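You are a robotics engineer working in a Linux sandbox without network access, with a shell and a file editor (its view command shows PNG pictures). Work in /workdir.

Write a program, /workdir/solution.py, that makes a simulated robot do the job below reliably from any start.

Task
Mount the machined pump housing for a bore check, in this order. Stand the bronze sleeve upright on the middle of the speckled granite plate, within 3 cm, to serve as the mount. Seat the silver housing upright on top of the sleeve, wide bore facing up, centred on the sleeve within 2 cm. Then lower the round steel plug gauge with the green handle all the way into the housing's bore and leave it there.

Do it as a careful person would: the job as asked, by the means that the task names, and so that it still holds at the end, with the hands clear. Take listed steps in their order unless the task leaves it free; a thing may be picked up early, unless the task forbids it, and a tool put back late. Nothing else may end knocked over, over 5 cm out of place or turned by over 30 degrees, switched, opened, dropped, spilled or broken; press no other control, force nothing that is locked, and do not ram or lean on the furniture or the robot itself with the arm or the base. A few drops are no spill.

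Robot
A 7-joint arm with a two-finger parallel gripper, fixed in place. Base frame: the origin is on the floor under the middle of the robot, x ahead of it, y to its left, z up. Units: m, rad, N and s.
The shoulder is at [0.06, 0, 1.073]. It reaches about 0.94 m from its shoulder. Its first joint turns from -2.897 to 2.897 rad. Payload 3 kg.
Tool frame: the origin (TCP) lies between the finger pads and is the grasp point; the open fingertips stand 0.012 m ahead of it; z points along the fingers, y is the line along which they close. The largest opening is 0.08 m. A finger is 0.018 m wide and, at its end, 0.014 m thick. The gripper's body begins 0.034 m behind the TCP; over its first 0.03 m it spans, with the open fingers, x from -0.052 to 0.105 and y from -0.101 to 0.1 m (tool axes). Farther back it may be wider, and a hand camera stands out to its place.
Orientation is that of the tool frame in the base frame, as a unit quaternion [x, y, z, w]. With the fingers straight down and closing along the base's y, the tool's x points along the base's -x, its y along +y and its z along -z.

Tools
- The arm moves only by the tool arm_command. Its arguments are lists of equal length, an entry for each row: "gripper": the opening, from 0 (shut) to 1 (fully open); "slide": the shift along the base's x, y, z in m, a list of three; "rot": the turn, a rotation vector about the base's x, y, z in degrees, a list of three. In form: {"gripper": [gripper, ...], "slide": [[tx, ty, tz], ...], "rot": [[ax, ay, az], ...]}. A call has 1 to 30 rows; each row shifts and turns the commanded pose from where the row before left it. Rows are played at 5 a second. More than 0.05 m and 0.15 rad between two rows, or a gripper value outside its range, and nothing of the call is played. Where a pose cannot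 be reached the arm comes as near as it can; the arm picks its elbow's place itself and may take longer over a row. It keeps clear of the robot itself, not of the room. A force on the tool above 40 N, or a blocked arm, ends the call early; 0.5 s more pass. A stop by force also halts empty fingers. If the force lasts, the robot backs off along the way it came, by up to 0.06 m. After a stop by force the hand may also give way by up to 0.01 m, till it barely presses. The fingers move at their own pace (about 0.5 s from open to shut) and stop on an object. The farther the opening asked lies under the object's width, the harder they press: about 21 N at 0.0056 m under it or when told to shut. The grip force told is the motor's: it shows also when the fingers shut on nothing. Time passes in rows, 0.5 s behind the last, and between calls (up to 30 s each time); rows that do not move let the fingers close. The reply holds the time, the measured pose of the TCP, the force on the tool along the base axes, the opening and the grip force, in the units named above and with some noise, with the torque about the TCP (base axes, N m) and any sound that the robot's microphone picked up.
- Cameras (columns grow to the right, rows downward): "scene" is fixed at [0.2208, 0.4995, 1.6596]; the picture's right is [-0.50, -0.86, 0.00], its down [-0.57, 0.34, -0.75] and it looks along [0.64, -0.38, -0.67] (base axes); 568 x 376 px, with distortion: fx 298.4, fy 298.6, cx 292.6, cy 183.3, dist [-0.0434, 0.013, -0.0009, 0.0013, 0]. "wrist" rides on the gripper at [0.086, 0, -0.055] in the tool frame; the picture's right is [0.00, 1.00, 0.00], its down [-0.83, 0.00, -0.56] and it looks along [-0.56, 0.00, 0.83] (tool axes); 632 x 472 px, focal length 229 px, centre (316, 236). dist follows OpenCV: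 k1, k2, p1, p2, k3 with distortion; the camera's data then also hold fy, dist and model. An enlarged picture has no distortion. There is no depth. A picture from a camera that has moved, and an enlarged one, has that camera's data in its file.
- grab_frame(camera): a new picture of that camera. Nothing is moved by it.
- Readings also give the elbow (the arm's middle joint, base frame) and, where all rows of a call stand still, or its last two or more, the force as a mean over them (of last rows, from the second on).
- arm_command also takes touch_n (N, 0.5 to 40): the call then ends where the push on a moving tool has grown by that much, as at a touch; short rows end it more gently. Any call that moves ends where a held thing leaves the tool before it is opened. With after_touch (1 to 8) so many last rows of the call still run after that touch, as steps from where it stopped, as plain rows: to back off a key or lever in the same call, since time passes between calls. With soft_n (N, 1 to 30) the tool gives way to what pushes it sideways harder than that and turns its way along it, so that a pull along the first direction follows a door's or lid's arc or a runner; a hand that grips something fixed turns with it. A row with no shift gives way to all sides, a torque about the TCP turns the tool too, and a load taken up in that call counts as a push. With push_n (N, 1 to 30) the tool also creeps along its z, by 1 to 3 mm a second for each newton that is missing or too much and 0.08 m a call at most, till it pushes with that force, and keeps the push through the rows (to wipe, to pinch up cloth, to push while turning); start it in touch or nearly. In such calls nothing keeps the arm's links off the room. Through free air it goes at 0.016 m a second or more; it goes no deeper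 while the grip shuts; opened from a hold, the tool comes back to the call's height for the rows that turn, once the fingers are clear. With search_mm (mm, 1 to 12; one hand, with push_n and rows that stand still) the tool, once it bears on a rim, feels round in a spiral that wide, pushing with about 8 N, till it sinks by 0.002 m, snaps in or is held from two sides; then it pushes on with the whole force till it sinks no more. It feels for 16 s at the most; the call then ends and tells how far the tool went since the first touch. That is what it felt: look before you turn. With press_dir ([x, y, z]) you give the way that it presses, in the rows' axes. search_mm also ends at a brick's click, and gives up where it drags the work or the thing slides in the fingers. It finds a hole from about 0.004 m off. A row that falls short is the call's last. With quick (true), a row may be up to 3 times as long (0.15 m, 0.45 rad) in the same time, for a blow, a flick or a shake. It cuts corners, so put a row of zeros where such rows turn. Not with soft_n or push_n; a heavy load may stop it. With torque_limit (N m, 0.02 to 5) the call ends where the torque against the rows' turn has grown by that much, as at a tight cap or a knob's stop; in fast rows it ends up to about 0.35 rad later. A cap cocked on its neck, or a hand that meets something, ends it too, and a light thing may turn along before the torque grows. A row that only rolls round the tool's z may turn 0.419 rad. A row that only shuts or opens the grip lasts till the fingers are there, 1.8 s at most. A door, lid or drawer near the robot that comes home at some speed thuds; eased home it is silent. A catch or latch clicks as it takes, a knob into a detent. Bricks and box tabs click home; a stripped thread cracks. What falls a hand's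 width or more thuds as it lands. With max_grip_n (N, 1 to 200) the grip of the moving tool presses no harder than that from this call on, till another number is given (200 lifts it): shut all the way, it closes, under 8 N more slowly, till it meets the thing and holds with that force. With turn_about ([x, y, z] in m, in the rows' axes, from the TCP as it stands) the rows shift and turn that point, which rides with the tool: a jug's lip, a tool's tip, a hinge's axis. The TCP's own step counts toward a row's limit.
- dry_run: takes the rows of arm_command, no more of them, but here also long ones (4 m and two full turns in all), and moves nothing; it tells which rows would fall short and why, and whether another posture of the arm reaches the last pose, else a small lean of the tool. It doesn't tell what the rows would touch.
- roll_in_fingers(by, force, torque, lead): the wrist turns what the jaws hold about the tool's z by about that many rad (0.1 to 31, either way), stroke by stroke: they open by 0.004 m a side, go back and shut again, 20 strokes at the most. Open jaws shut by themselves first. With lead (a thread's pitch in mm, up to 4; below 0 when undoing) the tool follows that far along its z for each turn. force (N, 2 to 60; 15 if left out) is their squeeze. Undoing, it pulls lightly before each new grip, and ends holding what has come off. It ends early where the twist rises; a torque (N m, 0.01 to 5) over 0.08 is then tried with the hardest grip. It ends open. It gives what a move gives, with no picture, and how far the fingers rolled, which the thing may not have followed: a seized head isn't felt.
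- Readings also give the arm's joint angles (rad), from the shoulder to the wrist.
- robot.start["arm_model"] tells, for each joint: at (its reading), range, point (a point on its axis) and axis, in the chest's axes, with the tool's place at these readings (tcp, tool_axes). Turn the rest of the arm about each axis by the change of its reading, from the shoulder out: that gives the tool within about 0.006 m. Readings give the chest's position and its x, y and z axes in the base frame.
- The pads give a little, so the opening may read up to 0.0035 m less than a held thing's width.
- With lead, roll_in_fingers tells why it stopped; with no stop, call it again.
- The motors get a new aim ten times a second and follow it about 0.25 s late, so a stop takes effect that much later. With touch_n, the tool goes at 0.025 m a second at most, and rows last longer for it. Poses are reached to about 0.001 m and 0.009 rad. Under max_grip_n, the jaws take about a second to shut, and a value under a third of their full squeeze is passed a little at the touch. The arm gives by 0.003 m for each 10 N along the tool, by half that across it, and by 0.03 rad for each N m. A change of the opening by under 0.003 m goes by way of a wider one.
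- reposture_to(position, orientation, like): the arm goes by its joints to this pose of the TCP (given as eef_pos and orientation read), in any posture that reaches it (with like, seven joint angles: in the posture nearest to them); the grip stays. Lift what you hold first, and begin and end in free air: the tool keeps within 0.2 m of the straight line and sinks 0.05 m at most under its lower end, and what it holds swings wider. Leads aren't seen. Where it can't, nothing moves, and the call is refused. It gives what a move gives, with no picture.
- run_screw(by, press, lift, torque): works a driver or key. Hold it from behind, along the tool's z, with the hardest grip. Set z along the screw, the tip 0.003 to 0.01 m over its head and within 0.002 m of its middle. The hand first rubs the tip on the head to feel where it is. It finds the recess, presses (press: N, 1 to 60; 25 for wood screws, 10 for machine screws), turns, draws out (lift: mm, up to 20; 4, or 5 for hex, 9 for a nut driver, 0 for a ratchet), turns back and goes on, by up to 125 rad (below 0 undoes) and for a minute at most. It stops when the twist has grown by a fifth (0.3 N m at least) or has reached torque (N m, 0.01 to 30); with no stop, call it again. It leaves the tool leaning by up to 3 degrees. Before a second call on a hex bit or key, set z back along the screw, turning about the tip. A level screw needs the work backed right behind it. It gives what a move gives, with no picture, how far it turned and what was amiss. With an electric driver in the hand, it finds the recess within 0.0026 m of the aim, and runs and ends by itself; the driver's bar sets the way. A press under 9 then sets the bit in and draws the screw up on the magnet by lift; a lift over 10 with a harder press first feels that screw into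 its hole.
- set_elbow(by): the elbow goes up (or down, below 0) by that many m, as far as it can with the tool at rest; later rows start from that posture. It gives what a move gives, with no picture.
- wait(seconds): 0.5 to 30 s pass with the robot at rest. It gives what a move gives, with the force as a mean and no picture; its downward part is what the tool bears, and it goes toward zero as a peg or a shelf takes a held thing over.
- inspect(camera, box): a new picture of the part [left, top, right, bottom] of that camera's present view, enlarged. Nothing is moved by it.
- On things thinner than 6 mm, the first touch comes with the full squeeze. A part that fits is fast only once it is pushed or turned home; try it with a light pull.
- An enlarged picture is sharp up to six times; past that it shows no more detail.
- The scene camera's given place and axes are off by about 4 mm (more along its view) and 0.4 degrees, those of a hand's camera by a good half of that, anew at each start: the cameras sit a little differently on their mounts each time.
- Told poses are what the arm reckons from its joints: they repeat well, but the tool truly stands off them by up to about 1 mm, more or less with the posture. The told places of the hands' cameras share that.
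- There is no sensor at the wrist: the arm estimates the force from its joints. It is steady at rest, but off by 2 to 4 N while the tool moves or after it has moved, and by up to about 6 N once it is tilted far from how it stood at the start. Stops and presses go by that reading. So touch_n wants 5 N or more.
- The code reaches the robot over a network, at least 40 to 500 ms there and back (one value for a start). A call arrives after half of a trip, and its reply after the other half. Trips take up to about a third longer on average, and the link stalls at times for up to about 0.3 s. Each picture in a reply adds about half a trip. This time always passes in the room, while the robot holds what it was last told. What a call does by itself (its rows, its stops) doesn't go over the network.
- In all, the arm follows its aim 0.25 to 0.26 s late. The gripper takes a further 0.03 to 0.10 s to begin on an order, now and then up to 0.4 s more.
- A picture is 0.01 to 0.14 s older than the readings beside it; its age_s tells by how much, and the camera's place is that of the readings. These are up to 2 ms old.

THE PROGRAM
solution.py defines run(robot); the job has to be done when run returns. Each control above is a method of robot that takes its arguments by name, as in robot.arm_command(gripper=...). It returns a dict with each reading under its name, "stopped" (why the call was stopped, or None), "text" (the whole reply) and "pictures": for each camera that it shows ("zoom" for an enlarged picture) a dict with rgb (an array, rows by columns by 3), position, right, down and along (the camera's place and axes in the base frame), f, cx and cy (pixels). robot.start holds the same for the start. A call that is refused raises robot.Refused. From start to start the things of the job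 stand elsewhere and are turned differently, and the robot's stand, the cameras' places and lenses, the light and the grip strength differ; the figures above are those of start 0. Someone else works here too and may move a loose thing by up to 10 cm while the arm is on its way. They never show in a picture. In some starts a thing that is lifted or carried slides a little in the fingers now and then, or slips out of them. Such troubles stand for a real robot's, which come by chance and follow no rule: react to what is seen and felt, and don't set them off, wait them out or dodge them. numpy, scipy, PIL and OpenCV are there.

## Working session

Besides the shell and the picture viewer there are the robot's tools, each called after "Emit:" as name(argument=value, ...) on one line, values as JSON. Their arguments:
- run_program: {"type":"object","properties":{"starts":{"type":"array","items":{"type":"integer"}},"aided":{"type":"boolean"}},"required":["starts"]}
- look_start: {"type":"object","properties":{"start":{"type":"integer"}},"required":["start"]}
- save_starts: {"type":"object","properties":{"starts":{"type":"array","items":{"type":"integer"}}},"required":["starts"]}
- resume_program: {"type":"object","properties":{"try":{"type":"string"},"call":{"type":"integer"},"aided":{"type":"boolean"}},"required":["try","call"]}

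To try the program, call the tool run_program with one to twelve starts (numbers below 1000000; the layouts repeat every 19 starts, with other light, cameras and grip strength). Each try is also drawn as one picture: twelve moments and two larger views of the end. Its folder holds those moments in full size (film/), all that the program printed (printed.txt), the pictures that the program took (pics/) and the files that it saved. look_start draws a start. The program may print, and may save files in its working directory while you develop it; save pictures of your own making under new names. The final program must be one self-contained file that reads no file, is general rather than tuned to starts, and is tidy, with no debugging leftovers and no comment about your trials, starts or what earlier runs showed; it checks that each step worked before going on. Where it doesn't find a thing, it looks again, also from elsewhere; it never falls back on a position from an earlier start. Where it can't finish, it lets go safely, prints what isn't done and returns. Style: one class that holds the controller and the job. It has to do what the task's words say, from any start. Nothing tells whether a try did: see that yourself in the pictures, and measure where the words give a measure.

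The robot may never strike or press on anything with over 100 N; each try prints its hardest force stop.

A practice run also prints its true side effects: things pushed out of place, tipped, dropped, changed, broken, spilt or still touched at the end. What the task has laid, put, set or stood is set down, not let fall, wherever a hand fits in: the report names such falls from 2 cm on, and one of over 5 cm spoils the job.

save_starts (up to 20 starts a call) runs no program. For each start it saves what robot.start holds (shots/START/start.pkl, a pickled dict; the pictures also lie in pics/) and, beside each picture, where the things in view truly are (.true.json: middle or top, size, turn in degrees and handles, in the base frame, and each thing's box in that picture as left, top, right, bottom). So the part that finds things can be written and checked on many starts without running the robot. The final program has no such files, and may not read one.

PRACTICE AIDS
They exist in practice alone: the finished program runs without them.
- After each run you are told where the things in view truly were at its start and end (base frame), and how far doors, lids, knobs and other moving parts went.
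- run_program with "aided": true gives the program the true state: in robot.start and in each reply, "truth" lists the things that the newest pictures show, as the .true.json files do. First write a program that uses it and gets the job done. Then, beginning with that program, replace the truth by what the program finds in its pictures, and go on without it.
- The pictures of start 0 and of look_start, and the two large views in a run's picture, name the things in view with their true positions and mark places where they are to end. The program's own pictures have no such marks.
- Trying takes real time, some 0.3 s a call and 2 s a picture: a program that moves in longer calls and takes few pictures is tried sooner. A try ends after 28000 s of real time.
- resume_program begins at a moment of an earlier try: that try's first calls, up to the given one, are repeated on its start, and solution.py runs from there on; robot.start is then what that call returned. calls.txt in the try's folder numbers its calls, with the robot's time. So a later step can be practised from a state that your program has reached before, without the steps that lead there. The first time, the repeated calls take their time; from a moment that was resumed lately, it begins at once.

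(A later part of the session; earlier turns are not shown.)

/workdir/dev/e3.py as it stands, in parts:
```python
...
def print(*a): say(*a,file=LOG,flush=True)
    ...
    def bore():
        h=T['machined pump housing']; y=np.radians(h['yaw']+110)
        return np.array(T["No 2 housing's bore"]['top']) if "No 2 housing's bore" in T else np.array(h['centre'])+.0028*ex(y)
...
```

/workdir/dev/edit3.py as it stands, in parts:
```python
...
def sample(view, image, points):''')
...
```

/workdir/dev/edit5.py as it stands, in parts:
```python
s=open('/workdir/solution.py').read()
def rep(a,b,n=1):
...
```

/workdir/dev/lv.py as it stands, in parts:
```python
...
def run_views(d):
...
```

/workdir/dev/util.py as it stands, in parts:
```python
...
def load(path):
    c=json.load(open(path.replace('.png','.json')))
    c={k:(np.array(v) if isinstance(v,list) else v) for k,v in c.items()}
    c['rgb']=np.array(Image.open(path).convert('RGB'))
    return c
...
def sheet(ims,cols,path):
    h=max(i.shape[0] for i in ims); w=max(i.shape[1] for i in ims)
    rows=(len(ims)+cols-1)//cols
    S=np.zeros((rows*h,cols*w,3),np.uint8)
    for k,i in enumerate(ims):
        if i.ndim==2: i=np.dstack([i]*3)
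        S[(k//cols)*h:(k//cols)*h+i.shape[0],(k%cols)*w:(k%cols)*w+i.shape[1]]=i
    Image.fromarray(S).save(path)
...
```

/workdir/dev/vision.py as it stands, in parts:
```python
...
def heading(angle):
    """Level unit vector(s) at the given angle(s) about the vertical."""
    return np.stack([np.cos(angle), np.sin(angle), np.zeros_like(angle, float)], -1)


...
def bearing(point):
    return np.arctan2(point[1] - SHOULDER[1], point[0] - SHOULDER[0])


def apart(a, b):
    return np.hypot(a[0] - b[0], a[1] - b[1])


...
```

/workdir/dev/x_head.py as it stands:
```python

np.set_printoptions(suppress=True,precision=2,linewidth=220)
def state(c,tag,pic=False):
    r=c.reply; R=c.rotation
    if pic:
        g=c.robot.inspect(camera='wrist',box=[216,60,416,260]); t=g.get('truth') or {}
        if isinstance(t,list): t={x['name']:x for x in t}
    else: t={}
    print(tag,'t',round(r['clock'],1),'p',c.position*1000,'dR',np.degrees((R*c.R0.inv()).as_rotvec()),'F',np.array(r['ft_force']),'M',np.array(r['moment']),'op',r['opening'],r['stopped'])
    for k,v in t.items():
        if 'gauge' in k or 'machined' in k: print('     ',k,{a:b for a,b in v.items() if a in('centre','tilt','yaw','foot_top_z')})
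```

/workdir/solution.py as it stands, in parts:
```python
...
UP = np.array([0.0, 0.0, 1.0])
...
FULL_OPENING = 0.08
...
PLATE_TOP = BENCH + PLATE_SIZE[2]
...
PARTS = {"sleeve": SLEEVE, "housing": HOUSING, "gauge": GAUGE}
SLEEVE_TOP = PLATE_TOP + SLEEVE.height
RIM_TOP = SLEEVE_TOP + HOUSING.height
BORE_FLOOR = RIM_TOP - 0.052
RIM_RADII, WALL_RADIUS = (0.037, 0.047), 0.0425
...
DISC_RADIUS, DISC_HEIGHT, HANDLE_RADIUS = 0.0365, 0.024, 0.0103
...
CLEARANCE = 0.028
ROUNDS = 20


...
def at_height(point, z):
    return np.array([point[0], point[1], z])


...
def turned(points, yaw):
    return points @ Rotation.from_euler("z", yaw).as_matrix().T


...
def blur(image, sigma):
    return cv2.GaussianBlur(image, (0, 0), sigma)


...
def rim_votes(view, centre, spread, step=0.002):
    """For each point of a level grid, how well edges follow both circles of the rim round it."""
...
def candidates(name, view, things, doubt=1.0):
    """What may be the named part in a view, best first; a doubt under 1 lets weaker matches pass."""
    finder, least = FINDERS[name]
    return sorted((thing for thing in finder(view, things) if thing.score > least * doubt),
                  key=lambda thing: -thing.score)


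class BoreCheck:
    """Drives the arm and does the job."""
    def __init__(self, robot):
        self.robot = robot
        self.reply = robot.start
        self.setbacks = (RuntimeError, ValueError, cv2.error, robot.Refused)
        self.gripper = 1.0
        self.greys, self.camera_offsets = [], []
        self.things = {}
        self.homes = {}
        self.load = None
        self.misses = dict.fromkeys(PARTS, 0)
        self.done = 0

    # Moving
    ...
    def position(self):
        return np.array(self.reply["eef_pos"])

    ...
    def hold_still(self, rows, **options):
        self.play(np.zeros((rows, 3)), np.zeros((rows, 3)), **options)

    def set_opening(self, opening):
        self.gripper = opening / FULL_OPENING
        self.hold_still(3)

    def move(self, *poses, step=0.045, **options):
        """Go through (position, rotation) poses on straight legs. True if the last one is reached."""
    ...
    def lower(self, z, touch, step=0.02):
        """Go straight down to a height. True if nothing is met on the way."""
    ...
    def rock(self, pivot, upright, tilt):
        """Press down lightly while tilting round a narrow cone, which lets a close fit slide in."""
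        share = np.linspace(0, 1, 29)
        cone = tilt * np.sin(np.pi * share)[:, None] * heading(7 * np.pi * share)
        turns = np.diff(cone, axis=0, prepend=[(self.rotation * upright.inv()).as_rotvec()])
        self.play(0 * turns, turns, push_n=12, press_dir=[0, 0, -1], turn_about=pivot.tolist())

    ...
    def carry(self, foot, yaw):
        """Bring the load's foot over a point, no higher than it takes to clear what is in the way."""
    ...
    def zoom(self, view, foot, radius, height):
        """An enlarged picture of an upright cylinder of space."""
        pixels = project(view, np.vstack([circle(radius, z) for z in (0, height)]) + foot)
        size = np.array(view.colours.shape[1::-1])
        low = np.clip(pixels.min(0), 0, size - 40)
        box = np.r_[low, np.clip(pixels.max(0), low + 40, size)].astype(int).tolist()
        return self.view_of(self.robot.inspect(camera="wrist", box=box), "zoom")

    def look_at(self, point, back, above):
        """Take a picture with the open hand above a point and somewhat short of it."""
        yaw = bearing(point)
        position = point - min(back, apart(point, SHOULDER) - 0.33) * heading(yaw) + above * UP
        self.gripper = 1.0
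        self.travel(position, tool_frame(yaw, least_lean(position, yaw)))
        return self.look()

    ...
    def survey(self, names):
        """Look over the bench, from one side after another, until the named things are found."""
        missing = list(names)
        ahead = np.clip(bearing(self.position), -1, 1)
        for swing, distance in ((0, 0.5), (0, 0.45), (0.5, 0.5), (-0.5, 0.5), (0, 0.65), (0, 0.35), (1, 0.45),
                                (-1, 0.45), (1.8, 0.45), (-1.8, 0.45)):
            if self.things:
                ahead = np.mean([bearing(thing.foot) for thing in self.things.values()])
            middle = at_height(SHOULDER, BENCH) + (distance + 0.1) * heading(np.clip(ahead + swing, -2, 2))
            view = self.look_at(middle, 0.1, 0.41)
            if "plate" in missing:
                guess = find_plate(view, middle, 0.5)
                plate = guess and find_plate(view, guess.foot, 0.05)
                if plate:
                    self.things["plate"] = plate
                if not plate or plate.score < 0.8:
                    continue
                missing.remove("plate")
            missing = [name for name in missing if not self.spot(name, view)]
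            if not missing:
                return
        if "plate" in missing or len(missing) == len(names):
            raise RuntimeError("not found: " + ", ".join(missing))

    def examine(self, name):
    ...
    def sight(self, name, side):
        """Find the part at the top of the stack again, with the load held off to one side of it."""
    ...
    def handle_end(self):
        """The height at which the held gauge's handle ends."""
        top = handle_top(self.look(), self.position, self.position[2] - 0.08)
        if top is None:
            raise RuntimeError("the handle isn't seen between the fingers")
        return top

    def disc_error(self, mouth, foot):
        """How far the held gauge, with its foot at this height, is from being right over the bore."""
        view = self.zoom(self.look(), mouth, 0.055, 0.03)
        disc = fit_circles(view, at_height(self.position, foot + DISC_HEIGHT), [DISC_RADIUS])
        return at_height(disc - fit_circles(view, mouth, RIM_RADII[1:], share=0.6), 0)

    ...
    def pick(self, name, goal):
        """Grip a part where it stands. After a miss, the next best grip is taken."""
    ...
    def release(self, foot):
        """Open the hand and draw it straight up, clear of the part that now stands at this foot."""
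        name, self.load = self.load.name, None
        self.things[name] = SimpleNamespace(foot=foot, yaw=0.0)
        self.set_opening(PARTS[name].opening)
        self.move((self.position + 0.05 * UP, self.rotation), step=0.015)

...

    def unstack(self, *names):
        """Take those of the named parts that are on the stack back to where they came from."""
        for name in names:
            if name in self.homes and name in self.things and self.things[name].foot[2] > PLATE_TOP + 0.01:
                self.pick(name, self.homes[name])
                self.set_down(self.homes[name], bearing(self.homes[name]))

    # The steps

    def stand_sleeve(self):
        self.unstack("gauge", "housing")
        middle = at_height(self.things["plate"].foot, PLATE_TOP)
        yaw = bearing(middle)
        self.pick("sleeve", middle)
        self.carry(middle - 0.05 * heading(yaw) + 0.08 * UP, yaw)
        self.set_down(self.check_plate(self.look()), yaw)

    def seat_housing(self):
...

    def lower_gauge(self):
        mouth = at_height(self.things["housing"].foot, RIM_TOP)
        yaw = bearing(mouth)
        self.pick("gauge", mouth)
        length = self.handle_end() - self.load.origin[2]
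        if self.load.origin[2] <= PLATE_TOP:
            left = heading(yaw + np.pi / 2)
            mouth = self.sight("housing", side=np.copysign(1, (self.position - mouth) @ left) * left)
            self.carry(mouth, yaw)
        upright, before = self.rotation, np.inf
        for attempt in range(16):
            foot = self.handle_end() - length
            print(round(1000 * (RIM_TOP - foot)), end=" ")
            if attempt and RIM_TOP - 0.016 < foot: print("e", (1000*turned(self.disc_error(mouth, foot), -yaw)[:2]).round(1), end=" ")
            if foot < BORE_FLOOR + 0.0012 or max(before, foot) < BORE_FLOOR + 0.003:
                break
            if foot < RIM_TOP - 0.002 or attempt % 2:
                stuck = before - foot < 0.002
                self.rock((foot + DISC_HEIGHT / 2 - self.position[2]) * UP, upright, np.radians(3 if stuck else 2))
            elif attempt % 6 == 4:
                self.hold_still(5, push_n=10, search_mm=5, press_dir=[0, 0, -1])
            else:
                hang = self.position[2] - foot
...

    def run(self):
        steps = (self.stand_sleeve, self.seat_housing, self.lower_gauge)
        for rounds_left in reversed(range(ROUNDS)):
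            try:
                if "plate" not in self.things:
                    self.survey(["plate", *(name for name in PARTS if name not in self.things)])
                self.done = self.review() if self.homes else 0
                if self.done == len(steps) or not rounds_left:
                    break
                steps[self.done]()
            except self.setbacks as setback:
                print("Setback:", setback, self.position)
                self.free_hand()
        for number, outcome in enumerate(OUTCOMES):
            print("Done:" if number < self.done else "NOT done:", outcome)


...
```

Emit:
resume_program(try="030_start216", call=38, aided=true)

```text
start 216: the program ran to its end; ended at 68 s after 10 calls; force stops 0; side effects: none; picture: runs/031_start216/film.png
truly, at the start (base frame, m): bronze sleeve middle [0.324, 0.468, 0.927], turned -172.0 degrees; granite surface plate middle [0.716, 0.346, 0.925], turned -22.0 degrees; machined pump housing middle [0.495, 0.657, 0.944], turned -165.0 degrees; plug gauge middle [0.28, 0.602, 0.962], turned 33.0 degrees; No 2 housing's bore top [0.496, 0.655, 0.934], turned -141.0 degrees; blotted card middle [0.141, 0.636, 0.9], its own corners [[0.07, 0.654, 0.9], [0.159, 0.565, 0.9], [0.213, 0.618, 0.9], [0.123, 0.708, 0.9]], 100% lying open
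truly, at the end (base frame, m): bronze sleeve middle [0.714, 0.346, 0.977], turned 155.0 degrees; granite surface plate middle [0.716, 0.346, 0.925], turned -22.0 degrees; machined pump housing middle [0.711, 0.357, 1.048], turned 164.0 degrees; plug gauge middle [0.28, 0.602, 0.962], turned 33.0 degrees
truly, parts that move: parts scale tare button slides from 0 (shut) to 2 (open) mm: -0 at the start, -0 to -0 on the way, -0 at the end
start t 61.0 p [ 734.   308.8 1100.6] dR [0. 0. 0.] F [-1.  -0.3 -9.1] M [-0.39 -0.15  0.05] op 0.0116 None
      bronze sleeve {'centre': [0.714, 0.346, 0.977], 'yaw': 156.0, 'tilt': 0, 'foot_top_z': [0.95, 1.004]}
      machined pump housing {'centre': [0.715, 0.349, 1.072], 'yaw': 163.0, 'tilt': 2, 'foot_top_z': [1.026, 1.118]}
low1 t 63.2 p [ 734.2  307.8 1076.6] dR [ 0.42  0.22 -0.09] F [ 1.  -2.8 -2.3] M [-0.06  0.23  0.03] op 0.0116 None
      bronze sleeve {'centre': [0.714, 0.346, 0.977], 'yaw': 156.0, 'tilt': 0, 'foot_top_z': [0.95, 1.004]}
      machined pump housing {'centre': [0.715, 0.348, 1.049], 'yaw': 163.0, 'tilt': 1, 'foot_top_z': [1.003, 1.094]}
low2 t 64.9 p [ 734.4  308.5 1075.9] dR [ 0.31  0.67 -0.08] F [-0.1 -1.  -5.1] M [-0.09  0.17  0.02] op 0.0116 stopped in row 5: the force on the tool changed by as much as was asked; the commanded pose now lies on the row's line, as far along as the tool got
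      bronze sleeve {'centre': [0.714, 0.346, 0.977], 'yaw': 156.0, 'tilt': 0, 'foot_top_z': [0.95, 1.004]}
      machined pump housing {'centre': [0.715, 0.349, 1.048], 'yaw': 163.0, 'tilt': 0, 'foot_top_z': [1.004, 1.092]}
open t 66.4 p [ 733.6  308.3 1075.9] dR [-0.14  0.08 -0.  ] F [-2.3 -0.7  1. ] M [ 0.13 -0.02  0.03] op 0.0355 None
      bronze sleeve {'centre': [0.714, 0.346, 0.977], 'yaw': 155.0, 'tilt': 0, 'foot_top_z': [0.95, 1.004]}
      machined pump housing {'centre': [0.711, 0.357, 1.048], 'yaw': 164.0, 'tilt': 0, 'foot_top_z': [1.004, 1.092]}
up t 68.0 p [ 733.6  308.7 1125.5] dR [-0.14  0.08 -0.  ] F [-0.6 -0.5 -1. ] M [ 0.01  0.02 -0.01] op 0.0355 None
      bronze sleeve {'centre': [0.714, 0.346, 0.977], 'yaw': 155.0, 'tilt': 0, 'foot_top_z': [0.95, 1.004]}
      machined pump housing {'centre': [0.711, 0.357, 1.048], 'yaw': 164.0, 'tilt': 0, 'foot_top_z': [1.004, 1.092]}
```

```bash
cd /workdir && cat dev/sol_v030.py dev/x_head.py > solution.py && cat >> solution.py <<'E'

def run(robot):
    c=BoreCheck(robot); c.reply=robot.wait(seconds=0.5); c.R0=c.rotation; c.gripper=0
    def st(tag):
        g=robot.inspect(camera='wrist',box=[200,160,520,400]); t=g.get('truth') or {}
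        if isinstance(t,list): t={x['name']:x for x in t}
        state(c,tag)
        for k,v in t.items():
            if 'machined' in k: print('     ',k,{a:b for a,b in v.items() if a in('centre','tilt','yaw','foot_top_z')})
    c.lower(1.004+0.067+0.003,12,step=0.004)
    c.lower(1.004+0.067-0.012,12,step=0.003); st('low2')
    for o in (0.015,0.019,0.024,0.03,0.036):
        c.set_opening(o); st('open%g'%o)
E
```

```text
(no output)
```

Emit:
resume_program(try="030_start216", call=38, aided=true)

```text
start 216: the program ran to its end; ended at 72 s after 14 calls; force stops 0; side effects: none; picture: runs/032_start216/film.png
truly, at the start (base frame, m): bronze sleeve middle [0.324, 0.468, 0.927], turned -172.0 degrees; granite surface plate middle [0.716, 0.346, 0.925], turned -22.0 degrees; machined pump housing middle [0.495, 0.657, 0.944], turned -165.0 degrees; plug gauge middle [0.28, 0.602, 0.962], turned 33.0 degrees; No 2 housing's bore top [0.496, 0.655, 0.934], turned -141.0 degrees; blotted card middle [0.141, 0.636, 0.9], its own corners [[0.07, 0.654, 0.9], [0.159, 0.565, 0.9], [0.213, 0.618, 0.9], [0.123, 0.708, 0.9]], 100% lying open
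truly, at the end (base frame, m): bronze sleeve middle [0.714, 0.346, 0.977], turned 156.0 degrees; granite surface plate middle [0.716, 0.346, 0.925], turned -22.0 degrees; machined pump housing middle [0.714, 0.351, 1.048], turned 164.0 degrees; plug gauge middle [0.28, 0.602, 0.962], turned 33.0 degrees
low2 t 64.5 p [ 734.2  308.6 1076. ] dR [ 0.23  0.53 -0.09] F [-1.  -0.5 -6.9] M [-0.23  0.08 -0.06] op 0.0116 stopped in row 5: the force on the tool changed by as much as was asked; the commanded pose now lies on the row's line, as far along as the tool got
      machined pump housing {'centre': [0.715, 0.349, 1.048], 'yaw': 163.0, 'tilt': 0, 'foot_top_z': [1.004, 1.092]}
open0.015 t 66.1 p [ 733.7  308.8 1076.1] dR [-0.11 -0.03 -0.12] F [-1.3  0.2  1.6] M [0.08 0.03 0.08] op 0.0156 None
      machined pump housing {'centre': [0.714, 0.351, 1.048], 'yaw': 164.0, 'tilt': 0, 'foot_top_z': [1.004, 1.092]}
open0.019 t 67.4 p [ 733.9  308.9 1075.8] dR [-0.11 -0.03 -0.01] F [-0.6 -0.4  0.5] M [0.06 0.12 0.13] op 0.0185 None
      machined pump housing {'centre': [0.714, 0.351, 1.048], 'yaw': 164.0, 'tilt': 0, 'foot_top_z': [1.004, 1.092]}
open0.024 t 68.8 p [ 733.9  308.8 1075.9] dR [-0.11 -0.03 -0.01] F [-0.6 -0.4  0.2] M [0.03 0.16 0.06] op 0.0236 None
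      machined pump housing {'centre': [0.714, 0.351, 1.048], 'yaw': 164.0, 'tilt': 0, 'foot_top_z': [1.004, 1.092]}
open0.03 t 70.3 p [ 733.9  308.8 1075.8] dR [-0.11 -0.03 -0.01] F [-0.6 -0.6  0.4] M [ 0.05  0.14 -0.02] op 0.0296 None
      machined pump housing {'centre': [0.714, 0.351, 1.048], 'yaw': 164.0, 'tilt': 0, 'foot_top_z': [1.004, 1.092]}
open0.036 t 71.7 p [ 733.9  308.9 1075.8] dR [-0.11 -0.03 -0.01] F [-1.1 -0.5  0.3] M [-0.02  0.07 -0.04] op 0.0355 None
      machined pump housing {'centre': [0.714, 0.351, 1.048], 'yaw': 164.0, 'tilt': 0, 'foot_top_z': [1.004, 1.092]}
```

```bash
cd /workdir && cp dev/sol_v030.py solution.py && cd dev && cat > thov.py <<'E'
from lv import *
import sys
from multiprocessing import Pool
def one(d):
    V=run_views(d); ks=list(V); out=[]; ims=[]
    last=[V[m] for m in ks if V[m].cam=='zoom' and V[m].tcp[2]>1.24]
    for i,n in enumerate(ks):
        v=V[n]
        if v.cam=='wrist' and 1.21<v.tcp[2]<1.235 and i+1<len(ks) and V[ks[i+1]].cam=='wrist' and V[ks[i-1]].cam=='zoom' and V[ks[i-1]].tcp[2]<1.24:
            th={'plate':SimpleNamespace(foot=at_height(v.tcp,.9),yaw=0)}
            ref=[t for t in candidates('housing',V[ks[i-1]],th,0.7) if t.foot[2]==SLEEVE_TOP]
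            c=candidates('housing',v,th,0.3)
            out.append(f"{d} {n} lean {np.degrees(np.arccos(-v.R.apply(UP)[2])):.0f} "+str([(((t.foot-ref[0].foot)*1000).round(1).tolist(),round(float(t.score),2)) for t in c[:2]] if ref else None))
            ims.append(v.rgb[60:340,170:460])
    return out,ims
if __name__=='__main__':
    ds=[os.path.basename(p) for pat in sys.argv[1:] for p in sorted(glob.glob('/workdir/runs/'+pat))]
    I=[]
    with Pool(2) as p:
        for o,ims in p.map(one,ds):
            I+=ims
            for l in o: print(l)
    sheet(I[:12],4,'/tmp/a.png')
E
python thov.py '029_*' '030_*'
```

```text
030_start125 86 lean 34 [([-61.8, -56.2, 0.0], 0.35), ([-34.0, -47.8, -54.0], 0.29)]
030_start207 73 lean 11 [([23.4, -112.0, -54.0], 0.24), ([68.5, -37.9, -54.0], 0.24)]
030_start210 80 lean 15 [([1.1, -0.3, 0.0], 0.45), ([16.0, -8.4, -54.0], 0.24)]
030_start212 73 lean 0 [([0.3, -0.2, 0.0], 0.46), ([108.5, -299.1, -104.0], 0.31)]
030_start213 93 lean 19 [([0.3, -0.6, 0.0], 0.45), ([562.7, 181.2, -104.0], 0.33)]
030_start214 80 lean 17 [([518.0, 151.3, -104.0], 0.3), ([161.2, -264.1, -104.0], 0.24)]
030_start215 100 lean 10 [([13.6, 13.3, -54.0], 0.28), ([697.0, 162.8, -104.0], 0.2)]
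030_start216 95 lean 16 [([0.2, -0.3, 0.0], 0.54), ([-65.7, -89.3, -54.0], 0.34)]
030_start217 75 lean 6 [([0.7, -0.1, 0.0], 0.48), ([10.6, 16.2, -54.0], 0.33)]
030_start218 95 lean 0 [([11.5, 14.9, -54.0], 0.33), ([13.9, -83.0, 0.0], 0.27)]
030_start219 77 lean 2 [([12.9, 13.7, -54.0], 0.53), ([-0.4, 0.3, 0.0], 0.44)]
```

View /tmp/a.png

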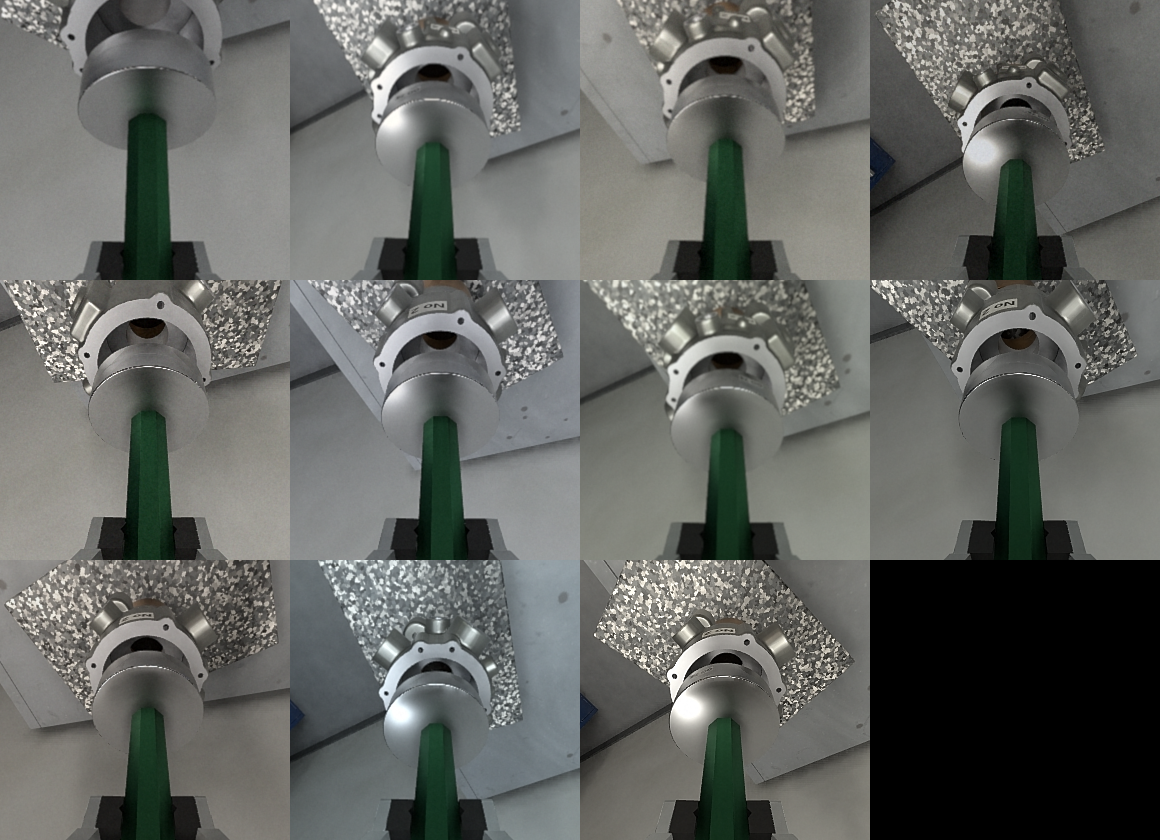

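```bash
cd /workdir/dev && cat > thov2.py <<'E'
from lv import *
import sys
from multiprocessing import Pool
def fc(view, centre, radii, share=1.0):
    image = blur(np.log(view.colours), 0.8)
    x, y, _ = view.position - centre
    angles = np.arctan2(y, x) + share * np.linspace(-np.pi, np.pi, 120)
    spokes, radii = np.tile(heading(angles), (len(radii), 1)), np.repeat(radii, len(angles))
    for window in (0.004, 0.002, 0.0012):
        steps = np.linspace(-window, window, 33)
        points = centre + (radii[:, None] + steps)[..., None] * spokes[:, None]
        slope = np.linalg.norm(np.gradient(sample(view, image, points), steps, axis=1), axis=2)
        peak = slope.argmax(1)
        sharp = (peak > 0) & (peak < 32) & (slope.max(1) > 25)
        if sharp.sum() < 20:
            return centre, 0
        edge = points[np.arange(len(peak)), peak][sharp]
        fit = least_squares(lambda xy: apart(edge[:, :2], xy) - radii[sharp], centre[:2], loss="cauchy",
                            f_scale=window / 6, x_scale=0.001)
        centre = at_height(fit.x, centre[2])
    return centre, (np.abs(fit.fun)<0.0005).sum()/len(peak)
def votes(view,centre):
    grid,v=rim_votes(view,centre,0.02)
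    near=apart(grid,centre)<0.005
    return v[near].max()
def one(d):
    V=run_views(d); ks=list(V); out=[]
    rng=np.random.default_rng(0)
    for i,n in enumerate(ks):
        v=V[n]
        if v.cam=='wrist' and 1.21<v.tcp[2]<1.235 and i+1<len(ks) and V[ks[i+1]].cam=='wrist' and V[ks[i-1]].cam=='zoom' and V[ks[i-1]].tcp[2]<1.24:
            th={'plate':SimpleNamespace(foot=at_height(v.tcp,.9),yaw=0)}
            ref=[t for t in candidates('housing',V[ks[i-1]],th,0.7) if t.foot[2]==SLEEVE_TOP]
            m=at_height(ref[0].foot,RIM_TOP)
            rev=[V[k] for k in ks[:i] if V[k].cam=='zoom' and V[k].tcp[2]>1.24][-1]
            r=[t for t in candidates('housing',rev,th,0.7) if t.foot[2]==SLEEVE_TOP][0]
            z=V[ks[i+2]]
            s=f"{d} {n} review-sight {turned(r.foot-ref[0].foot,-bearing(m))[:2]*1000}".replace('  ',' ')
            for w in (v,z):
                c,a=fc(w,at_height(r.foot,RIM_TOP),RIM_RADII[1:],0.6)
                bad=[fc(w,m+rng.uniform(.012,.1)*heading(rng.uniform(0,7)),RIM_RADII[1:],0.6)[1] for _ in range(30)]
                s+=f" | {w.cam} {apart(c,m)*1000:.1f} {a:.2f} bad {max(bad):.2f} votes {votes(w,at_height(r.foot,RIM_TOP)):.2f} bad {max(votes(w,m+rng.uniform(.012,.1)*heading(rng.uniform(0,7))) for _ in range(30)):.2f}"
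            out.append(s)
    return out
if __name__=='__main__':
    np.set_printoptions(precision=1)
    ds=[os.path.basename(p) for pat in sys.argv[1:] for p in sorted(glob.glob('/workdir/runs/'+pat))]
    with Pool(2) as p:
        for o in p.map(one,ds):
            for l in o: print(l)
E
python thov2.py '030_*'
```

```text
030_start125 86 review-sight [0.5 0.2] | wrist 0.8 0.67 bad 0.58 votes 0.24 bad 0.22 | zoom 1.0 0.69 bad 0.49 votes 0.25 bad 0.16
030_start207 73 review-sight [-1.  0.6] | wrist 0.8 0.59 bad 0.47 votes 0.22 bad 0.22 | zoom 0.8 0.70 bad 0.44 votes 0.26 bad 0.24
030_start210 80 review-sight [ 0.2 -0.4] | wrist 0.3 0.63 bad 0.48 votes 0.30 bad 0.17 | zoom 0.7 0.71 bad 0.47 votes 0.22 bad 0.16
030_start212 73 review-sight [ 0. -0.3] | wrist 0.3 0.72 bad 0.42 votes 0.33 bad 0.24 | zoom 0.7 0.76 bad 0.46 votes 0.27 bad 0.18
030_start213 93 review-sight [-0.8 -0.1] | wrist 0.8 0.75 bad 0.45 votes 0.28 bad 0.15 | zoom 0.9 0.79 bad 0.48 votes 0.29 bad 0.22
030_start214 80 review-sight [-0. -1.3] | wrist 0.7 0.72 bad 0.51 votes 0.23 bad 0.16 | zoom 1.0 0.77 bad 0.43 votes 0.24 bad 0.23
030_start215 100 review-sight [-1.4 -0.9] | wrist 0.8 0.62 bad 0.37 votes 0.21 bad 0.19 | zoom 1.0 0.74 bad 0.42 votes 0.24 bad 0.18
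030_start216 95 review-sight [ 0.3 -0.9] | wrist 0.4 0.73 bad 0.40 votes 0.34 bad 0.14 | zoom 0.4 0.78 bad 0.44 votes 0.28 bad 0.21
030_start217 75 review-sight [ 0. -0.] | wrist 0.4 0.71 bad 0.38 votes 0.32 bad 0.18 | zoom 0.5 0.78 bad 0.47 votes 0.28 bad 0.30
030_start218 95 review-sight [-0.7 -0.3] | wrist 0.5 0.64 bad 0.38 votes 0.28 bad 0.21 | zoom 0.2 0.73 bad 0.47 votes 0.34 bad 0.23
030_start219 77 review-sight [1.5 0.3] | wrist 0.5 0.73 bad 0.41 votes 0.27 bad 0.18 | zoom 0.6 0.79 bad 0.47 votes 0.26 bad 0.21
```

```bash
cd /workdir/dev && python - <<'E'
s=open('thov2.py').read()
a=s.index("            for w in (v,z):"); b=s.index("            out.append(s)")
s=s[:a]+'''            for w,sh in ((v,0.3),(v,0.4),(v,0.5)):
                c,a=fc(w,at_height(r.foot,RIM_TOP),RIM_RADII,sh)
                bad=[fc(w,m+rng.uniform(.012,.1)*heading(rng.uniform(0,7)),RIM_RADII,sh)[1] for _ in range(60)]
                s+=f" | {sh} {apart(c,m)*1000:.1f} {a:.2f} bad {max(bad):.2f}"
'''+s[b:]
open('thov3.py','w').write(s)
E
python thov3.py '030_*'
```

```text
030_start125 86 review-sight [0.5 0.2] | 0.3 0.8 0.91 bad 0.53 | 0.4 0.9 0.82 bad 0.46 | 0.5 0.9 0.75 bad 0.45
030_start207 73 review-sight [-1.  0.6] | 0.3 1.2 0.56 bad 0.49 | 0.4 0.8 0.46 bad 0.40 | 0.5 0.9 0.52 bad 0.37
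030_start210 80 review-sight [ 0.2 -0.4] | 0.3 1.2 0.46 bad 0.45 | 0.4 1.2 0.47 bad 0.42 | 0.5 1.2 0.45 bad 0.41
030_start212 73 review-sight [ 0. -0.3] | 0.3 0.5 0.75 bad 0.41 | 0.4 0.4 0.78 bad 0.44 | 0.5 0.3 0.70 bad 0.45
030_start213 93 review-sight [-0.8 -0.1] | 0.3 0.8 0.87 bad 0.56 | 0.4 0.7 0.86 bad 0.43 | 0.5 0.7 0.84 bad 0.43
030_start214 80 review-sight [-0. -1.3] | 0.3 1.1 0.65 bad 0.44 | 0.4 1.1 0.68 bad 0.45 | 0.5 1.0 0.66 bad 0.38
030_start215 100 review-sight [-1.4 -0.9] | 0.3 1.5 0.40 bad 0.42 | 0.4 1.7 0.50 bad 0.39 | 0.5 1.7 0.42 bad 0.38
030_start216 95 review-sight [ 0.3 -0.9] | 0.3 0.4 0.87 bad 0.46 | 0.4 0.4 0.89 bad 0.42 | 0.5 0.4 0.82 bad 0.38
030_start217 75 review-sight [ 0. -0.] | 0.3 0.6 0.82 bad 0.44 | 0.4 0.6 0.82 bad 0.44 | 0.5 0.6 0.75 bad 0.39
030_start218 95 review-sight [-0.7 -0.3] | 0.3 0.1 0.59 bad 0.50 | 0.4 0.1 0.67 bad 0.45 | 0.5 0.3 0.61 bad 0.40
030_start219 77 review-sight [1.5 0.3] | 0.3 0.5 0.87 bad 0.46 | 0.4 0.5 0.88 bad 0.44 | 0.5 0.5 0.76 bad 0.39
```

```bash
cd /workdir && grep -h -o "the [a-z]* slipped out of the fingers.*" runs/0{18,19,20,28,29,30}_*/printed.txt | sort | head -70; for d in runs/0{18,19,20,28,29,30}_*; do n=$(grep -c slipped $d/printed.txt); [ $n -gt 0 ] && echo -n "${d#runs/}:$n "; done
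```

```text
the gauge slipped out of the fingers
the gauge slipped out of the fingers
the gauge slipped out of the fingers [0.3361 0.5101 1.049 ]
the gauge slipped out of the fingers [0.3923 0.6178 1.05  ]
the gauge slipped out of the fingers [0.4086 0.6858 1.0488]
the gauge slipped out of the fingers [0.4241 0.5662 1.0476]
the gauge slipped out of the fingers [0.4298 0.6555 1.0483]
the gauge slipped out of the fingers [0.4385 0.5577 1.0487]
the gauge slipped out of the fingers [0.4459 0.5504 1.0474]
the gauge slipped out of the fingers [0.4523 0.5222 1.0483]
the gauge slipped out of the fingers [0.4663 0.4333 1.048 ]
the gauge slipped out of the fingers [0.4716 0.5297 1.0483]
the gauge slipped out of the fingers [0.4801 0.5308 1.0468]
the gauge slipped out of the fingers [0.4866 0.5239 1.0485]
the gauge slipped out of the fingers [0.4892 0.5145 1.0479]
the gauge slipped out of the fingers [0.4926 0.5196 1.0489]
the gauge slipped out of the fingers [0.5007 0.4437 1.0481]
the gauge slipped out of the fingers [0.5023 0.4162 1.0477]
the gauge slipped out of the fingers [0.5216 0.4388 1.1205]
the gauge slipped out of the fingers [0.5356 0.4826 1.0482]
the gauge slipped out of the fingers [0.5505 0.364  1.1126]
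the gauge slipped out of the fingers [0.5511 0.405  1.1878]
the gauge slipped out of the fingers [0.5791 0.4797 1.0791]
the gauge slipped out of the fingers [0.6157 0.4238 1.1167]
the gauge slipped out of the fingers [0.6271 0.4187 1.1609]
the gauge slipped out of the fingers [0.6467 0.396  1.174 ]
the gauge slipped out of the fingers [0.7559 0.4079 1.2275]
the gauge slipped out of the fingers [0.7593 0.0164 1.0632]
the housing slipped out of the fingers
the housing slipped out of the fingers
the housing slipped out of the fingers
the housing slipped out of the fingers
the housing slipped out of the fingers [0.4604 0.6857 1.0569]
the housing slipped out of the fingers [0.4648 0.6813 1.0632]
the housing slipped out of the fingers [0.5233 0.4777 1.0838]
the housing slipped out of the fingers [0.5243 0.4463 1.0217]
the housing slipped out of the fingers [0.5577 0.4855 1.0511]
the housing slipped out of the fingers [0.5794 0.5678 1.0149]
the housing slipped out of the fingers [0.6353 0.4401 1.0154]
018_start40:1 018_start42:1 018_start45:1 018_start47:1 018_start48:1 019_start50:1 019_start52:1 019_start55:1 020_start100:2 020_start106:1 020_start108:2 020_start109:4 020_start110:1 028_start106:1 028_start109:3 028_start112:1 028_start126:2 029_start200:1 029_start201:1 029_start204:4 029_start209:1 029_start211:2 030_start106:1 030_start213:1 030_start215:1 030_start216:1 030_start218:1 
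```

```bash
cd /workdir && cat > dev/edit31.py <<'E'
s=open('/workdir/solution.py').read()
def rep(a,b):
    global s
    assert s.count(a)==1,(s.count(a),a)
    s=s.replace(a,b)
rep('''        """Open the hand and draw it straight up, clear of the part that now stands at this foot."""
        name, self.load = self.load.name, None
        self.things[name] = SimpleNamespace(foot=foot, yaw=0.0)
        self.set_opening(PARTS[name].opening)
''','''        """Ease the grip, open the hand and draw it straight up from the part that stands at this foot."""
        load, self.load = self.load, None
        self.things[load.name] = SimpleNamespace(foot=foot, yaw=0.0)
        self.set_opening(min(load.width + 0.004, FULL_OPENING))
        self.set_opening(PARTS[load.name].opening)
''')
rep('''        for swing, distance in ((0, 0.5), (0, 0.45), (0.5, 0.5), (-0.5, 0.5), (0, 0.65), (0, 0.35), (1, 0.45),
                                (-1, 0.45), (1.8, 0.45), (-1.8, 0.45)):
''','''        for swing, distance in ((0, 0.5), (0, 0.45), (0.5, 0.5), (1, 0.45), (0, 0.65), (-0.5, 0.5), (-1, 0.45),
                                (0, 0.35)):
''')
rep('''        if "plate" in missing or len(missing) == len(names):
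            raise''','''        if "plate" in missing or len(missing) == len(names):
            self.searches_left -= 1
            raise''')
rep('''        self.misses = dict.fromkeys(PARTS, 0)
''','''        self.misses = dict.fromkeys(PARTS, 0)
        self.searches_left = SEARCHES
''')
rep("ROUNDS = 20\n","ROUNDS, SEARCHES = 20, 3\n")
rep("if self.done == len(steps) or not rounds_left:","if self.done == len(steps) or not rounds_left or self.searches_left <= 0:")
a=s.index("    def lower_gauge(self):"); b=s.index("    def run(self):")
s=s[:a]+'''    def lower_gauge(self):
        mouth = at_height(self.things["housing"].foot, RIM_TOP)
        yaw = bearing(mouth)
        self.pick("gauge", mouth)
        length = self.handle_end() - self.load.origin[2]
        if self.load.origin[2] <= PLATE_TOP:
            left = heading(yaw + np.pi / 2)
            mouth = self.sight("housing", side=np.copysign(1, (self.position - mouth) @ left) * left)
            self.carry(mouth, yaw)
        foot = self.feed_in(mouth, length)
        if foot > RIM_TOP - 0.005:
            raise RuntimeError("the gauge doesn't go in")
        self.release(at_height(mouth, foot))

'''+s[b:]
rep('''    # The steps

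''','''    def aim_and_lower(self, mouth, foot, upright):
        """Hold the gauge just over the bore, line it up by sight and lower it till it is borne."""
        hang = self.position[2] - foot
        self.move((at_height(self.position, RIM_TOP + 0.005 + hang), upright), step=0.008)
        self.move((self.position - self.disc_error(mouth, self.position[2] - hang), self.rotation))
        self.lower(BORE_FLOOR + hang - 0.005, touch=6, step=0.003)

    def feed_in(self, mouth, length):
        """Work the held gauge, of this length, down the bore. Gives the height that its foot gets to."""
        upright = self.rotation
        before, foot = np.inf, self.handle_end() - length
        for attempt in range(16):
            if foot < BORE_FLOOR + 0.0012 or max(before, foot) < BORE_FLOOR + 0.003:
                break
            if foot < RIM_TOP - 0.002 or attempt % 2:
                tilt = np.radians(3 if before - foot < 0.002 else 2)
                self.rock((foot + DISC_HEIGHT / 2 - self.position[2]) * UP, upright, tilt)
            elif attempt % 6 == 4:
                self.hold_still(5, push_n=10, search_mm=5, press_dir=[0, 0, -1])
            else:
                self.aim_and_lower(mouth, foot, upright)
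            before, foot = foot, self.handle_end() - length
        return foot

    # The steps

''')
open('/workdir/solution.py','w').write(s)
E
python dev/edit31.py && cp solution.py dev/sol_v033.py && cat dev/sol_v033.py dev/x_head.py > solution.py && cat >> solution.py <<'E'

def run(robot):
    c=BoreCheck(robot); c.reply=robot.wait(seconds=0.5); c.R0=c.rotation
    c.things['plate']=SimpleNamespace(foot=np.array([.8,.361,.9]),yaw=0.0)
    c.things['housing']=SimpleNamespace(foot=np.array([.796,.36,1.004]),yaw=0.0)
    c.move((c.position+0.05*UP,c.rotation))
    for back,above,p in ((.1,.41,[.55,.45,.9]),(.035,.235,[.703,.608,.9]),(.035,.16,[.703,.608,.9])):
        v=c.look_at(np.array(p),back,above); state(c,'look')
        c.zoom(v,np.array([.703,.608,.9]),0.09,0.075)
    g=robot.grab_frame(camera='wrist'); print(g['truth'])
E
```

```text
(no output)
```

Emit:
resume_program(try="030_start106", call=58, aided=true)

```text
start 106: the program ran to its end; ended at 112 s after 12 calls; force stops 0; side effects: bore gauge was dropped, not set down; picture: runs/033_start106/film.png
truly, at the start (base frame, m): bronze sleeve middle [0.393, 0.354, 0.927], turned -81.0 degrees; granite surface plate middle [0.8, 0.361, 0.925], turned 82.0 degrees; machined pump housing middle [0.462, 0.667, 0.944], turned 58.0 degrees; plug gauge middle [0.527, 0.494, 0.962], turned 155.0 degrees; No 2 housing's bore top [0.459, 0.668, 0.934], turned 82.0 degrees; blotted card middle [0.212, 0.636, 0.9], its own corners [[0.14, 0.654, 0.9], [0.23, 0.565, 0.9], [0.284, 0.618, 0.9], [0.194, 0.708, 0.9]], 100% lying open
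truly, at the end (base frame, m): granite surface plate middle [0.8, 0.361, 0.925], turned 82.0 degrees; machined pump housing middle [0.796, 0.362, 1.048], turned 62.0 degrees; plug gauge middle [0.735, 0.444, 1.012], turned 139.0 degrees; inspection card middle [0.382, 0.862, 0.901], turned -135.0 degrees
truly, parts that move: parts scale tare button slides from 0 (shut) to 2 (open) mm: -0 at the start, -0 to -0 on the way, -0 at the end
look t 105.0 p [ 476.8  381.5 1310.2] dR [-18.3   27.38  16.01] F [ 1.4 -0.8  0.8] M [0.08 0.01 0.  ] op 0.0798 None
look t 108.5 p [ 677.8  584.7 1134.8] dR [-1.98  2.77 17.29] F [1.7 0.5 1.5] M [0.07 0.   0.03] op 0.0798 None
look t 110.9 p [ 677.1  584.2 1060.3] dR [-4.98  7.17 17.39] F [-0.4  0.8 -0.2] M [ 0.04 -0.1  -0.17] op 0.0798 None
[{'name': 'bronze sleeve', 'centre': [0.794, 0.361, 0.977], 'size': [0.074, 0.074, 0.054], 'yaw': -102.0, 'tilt': 0, 'foot_top_z': [0.95, 1.004]}, {'name': 'granite surface plate', 'centre': [0.8, 0.361, 0.925], 'size': [0.2, 0.3, 0.05], 'yaw': 82.0, 'tilt': 0, 'foot_top_z': [0.9, 0.95]}, {'name': 'machined pump housing', 'centre': [0.796, 0.362, 1.048], 'size': [0.127, 0.127, 0.088], 'yaw': 62.0, 'tilt': 0, 'foot_top_z': [1.004, 1.092]}, {'name': 'plug gauge', 'centre': [0.735, 0.444, 1.012], 'size': [0.074, 0.074, 0.125], 'yaw': 139.0, 'tilt': 0, 'foot_top_z': [0.95, 1.075]}, {'name': "No 2 housing's bore", 'top': [0.793, 0.362, 1.038], 'size': [0.074, 0.074], 'yaw': 86.0}, {'name': 'inspection card', 'centre': [0.382, 0.862, 0.901], 'size': [0.127, 0.076, 0.002], 'yaw': -135.0, 'tilt': 0, 'foot_top_z': [0.9, 0.902]}]
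```

Emit:
resume_program(try="030_start106", call=61, aided=true)

```text
start 106: the program ran to its end; ended at 117 s after 12 calls; force stops 0; side effects: bore gauge was dropped, not set down; picture: runs/034_start106/film.png
truly, at the start (base frame, m): bronze sleeve middle [0.393, 0.354, 0.927], turned -81.0 degrees; granite surface plate middle [0.8, 0.361, 0.925], turned 82.0 degrees; machined pump housing middle [0.462, 0.667, 0.944], turned 58.0 degrees; plug gauge middle [0.527, 0.494, 0.962], turned 155.0 degrees; No 2 housing's bore top [0.459, 0.668, 0.934], turned 82.0 degrees; blotted card middle [0.212, 0.636, 0.9], its own corners [[0.14, 0.654, 0.9], [0.23, 0.565, 0.9], [0.284, 0.618, 0.9], [0.194, 0.708, 0.9]], 100% lying open
truly, at the end (base frame, m): granite surface plate middle [0.8, 0.361, 0.925], turned 82.0 degrees; machined pump housing middle [0.796, 0.36, 1.048], turned 65.0 degrees; plug gauge middle [0.703, 0.608, 0.926], turned -155.0 degrees; inspection card middle [0.382, 0.862, 0.901], turned -135.0 degrees
look t 110.1 p [ 476.4  383.6 1310.3] dR [-18.95  27.88  16.41] F [ 1.2 -1.5  0.8] M [0.19 0.12 0.06] op 0.08 None
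look t 113.5 p [ 677.9  582.8 1135.9] dR [-1.83  3.02 17.13] F [0.8 0.8 0.8] M [-0.01  0.01  0.  ] op 0.08 None
look t 116.1 p [ 677.1  584.8 1059.8] dR [-5.51  8.32 17.61] F [ 1.2  0.6 -0.4] M [0.18 0.03 0.03] op 0.08 None
[{'name': 'bronze sleeve', 'centre': [0.794, 0.361, 0.977], 'size': [0.074, 0.074, 0.054], 'yaw': -102.0, 'tilt': 0, 'foot_top_z': [0.95, 1.004]}, {'name': 'granite surface plate', 'centre': [0.8, 0.361, 0.925], 'size': [0.2, 0.3, 0.05], 'yaw': 82.0, 'tilt': 0, 'foot_top_z': [0.9, 0.95]}, {'name': 'machined pump housing', 'centre': [0.796, 0.36, 1.048], 'size': [0.127, 0.127, 0.088], 'yaw': 65.0, 'tilt': 0, 'foot_top_z': [1.004, 1.092]}, {'name': 'plug gauge', 'centre': [0.703, 0.608, 0.926], 'size': [0.074, 0.074, 0.125], 'yaw': -155.0, 'tilt': 105, 'foot_top_z': [0.86, 0.993]}, {'name': "No 2 housing's bore", 'top': [0.793, 0.361, 1.038], 'size': [0.074, 0.074], 'yaw': 89.0}, {'name': 'inspection card', 'centre': [0.382, 0.862, 0.901], 'size': [0.127, 0.076, 0.002], 'yaw': -135.0, 'tilt': 0, 'foot_top_z': [0.9, 0.902]}]
```

```bash
cd /workdir && cp dev/sol_v033.py solution.py; ls runs/034_start106/pics | grep png; python - <<'E'
import glob,sys
sys.path.insert(0,'dev')
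from util import *
ps=[p for p in sorted(glob.glob('runs/034_start106/pics/*.png')) if 'scene' not in p]
ims=[cv2.resize(load(p)['rgb'],(474,354)) for p in ps[-7:-1]]
sheet([ims[i] for i in (0,2,4,1,3,5)],3,'/tmp/a.png')
E
```

```text
083_wrist.png
084_zoom.png
087_wrist.png
088_zoom.png
090_wrist.png
091_zoom.png
092_wrist.png
```

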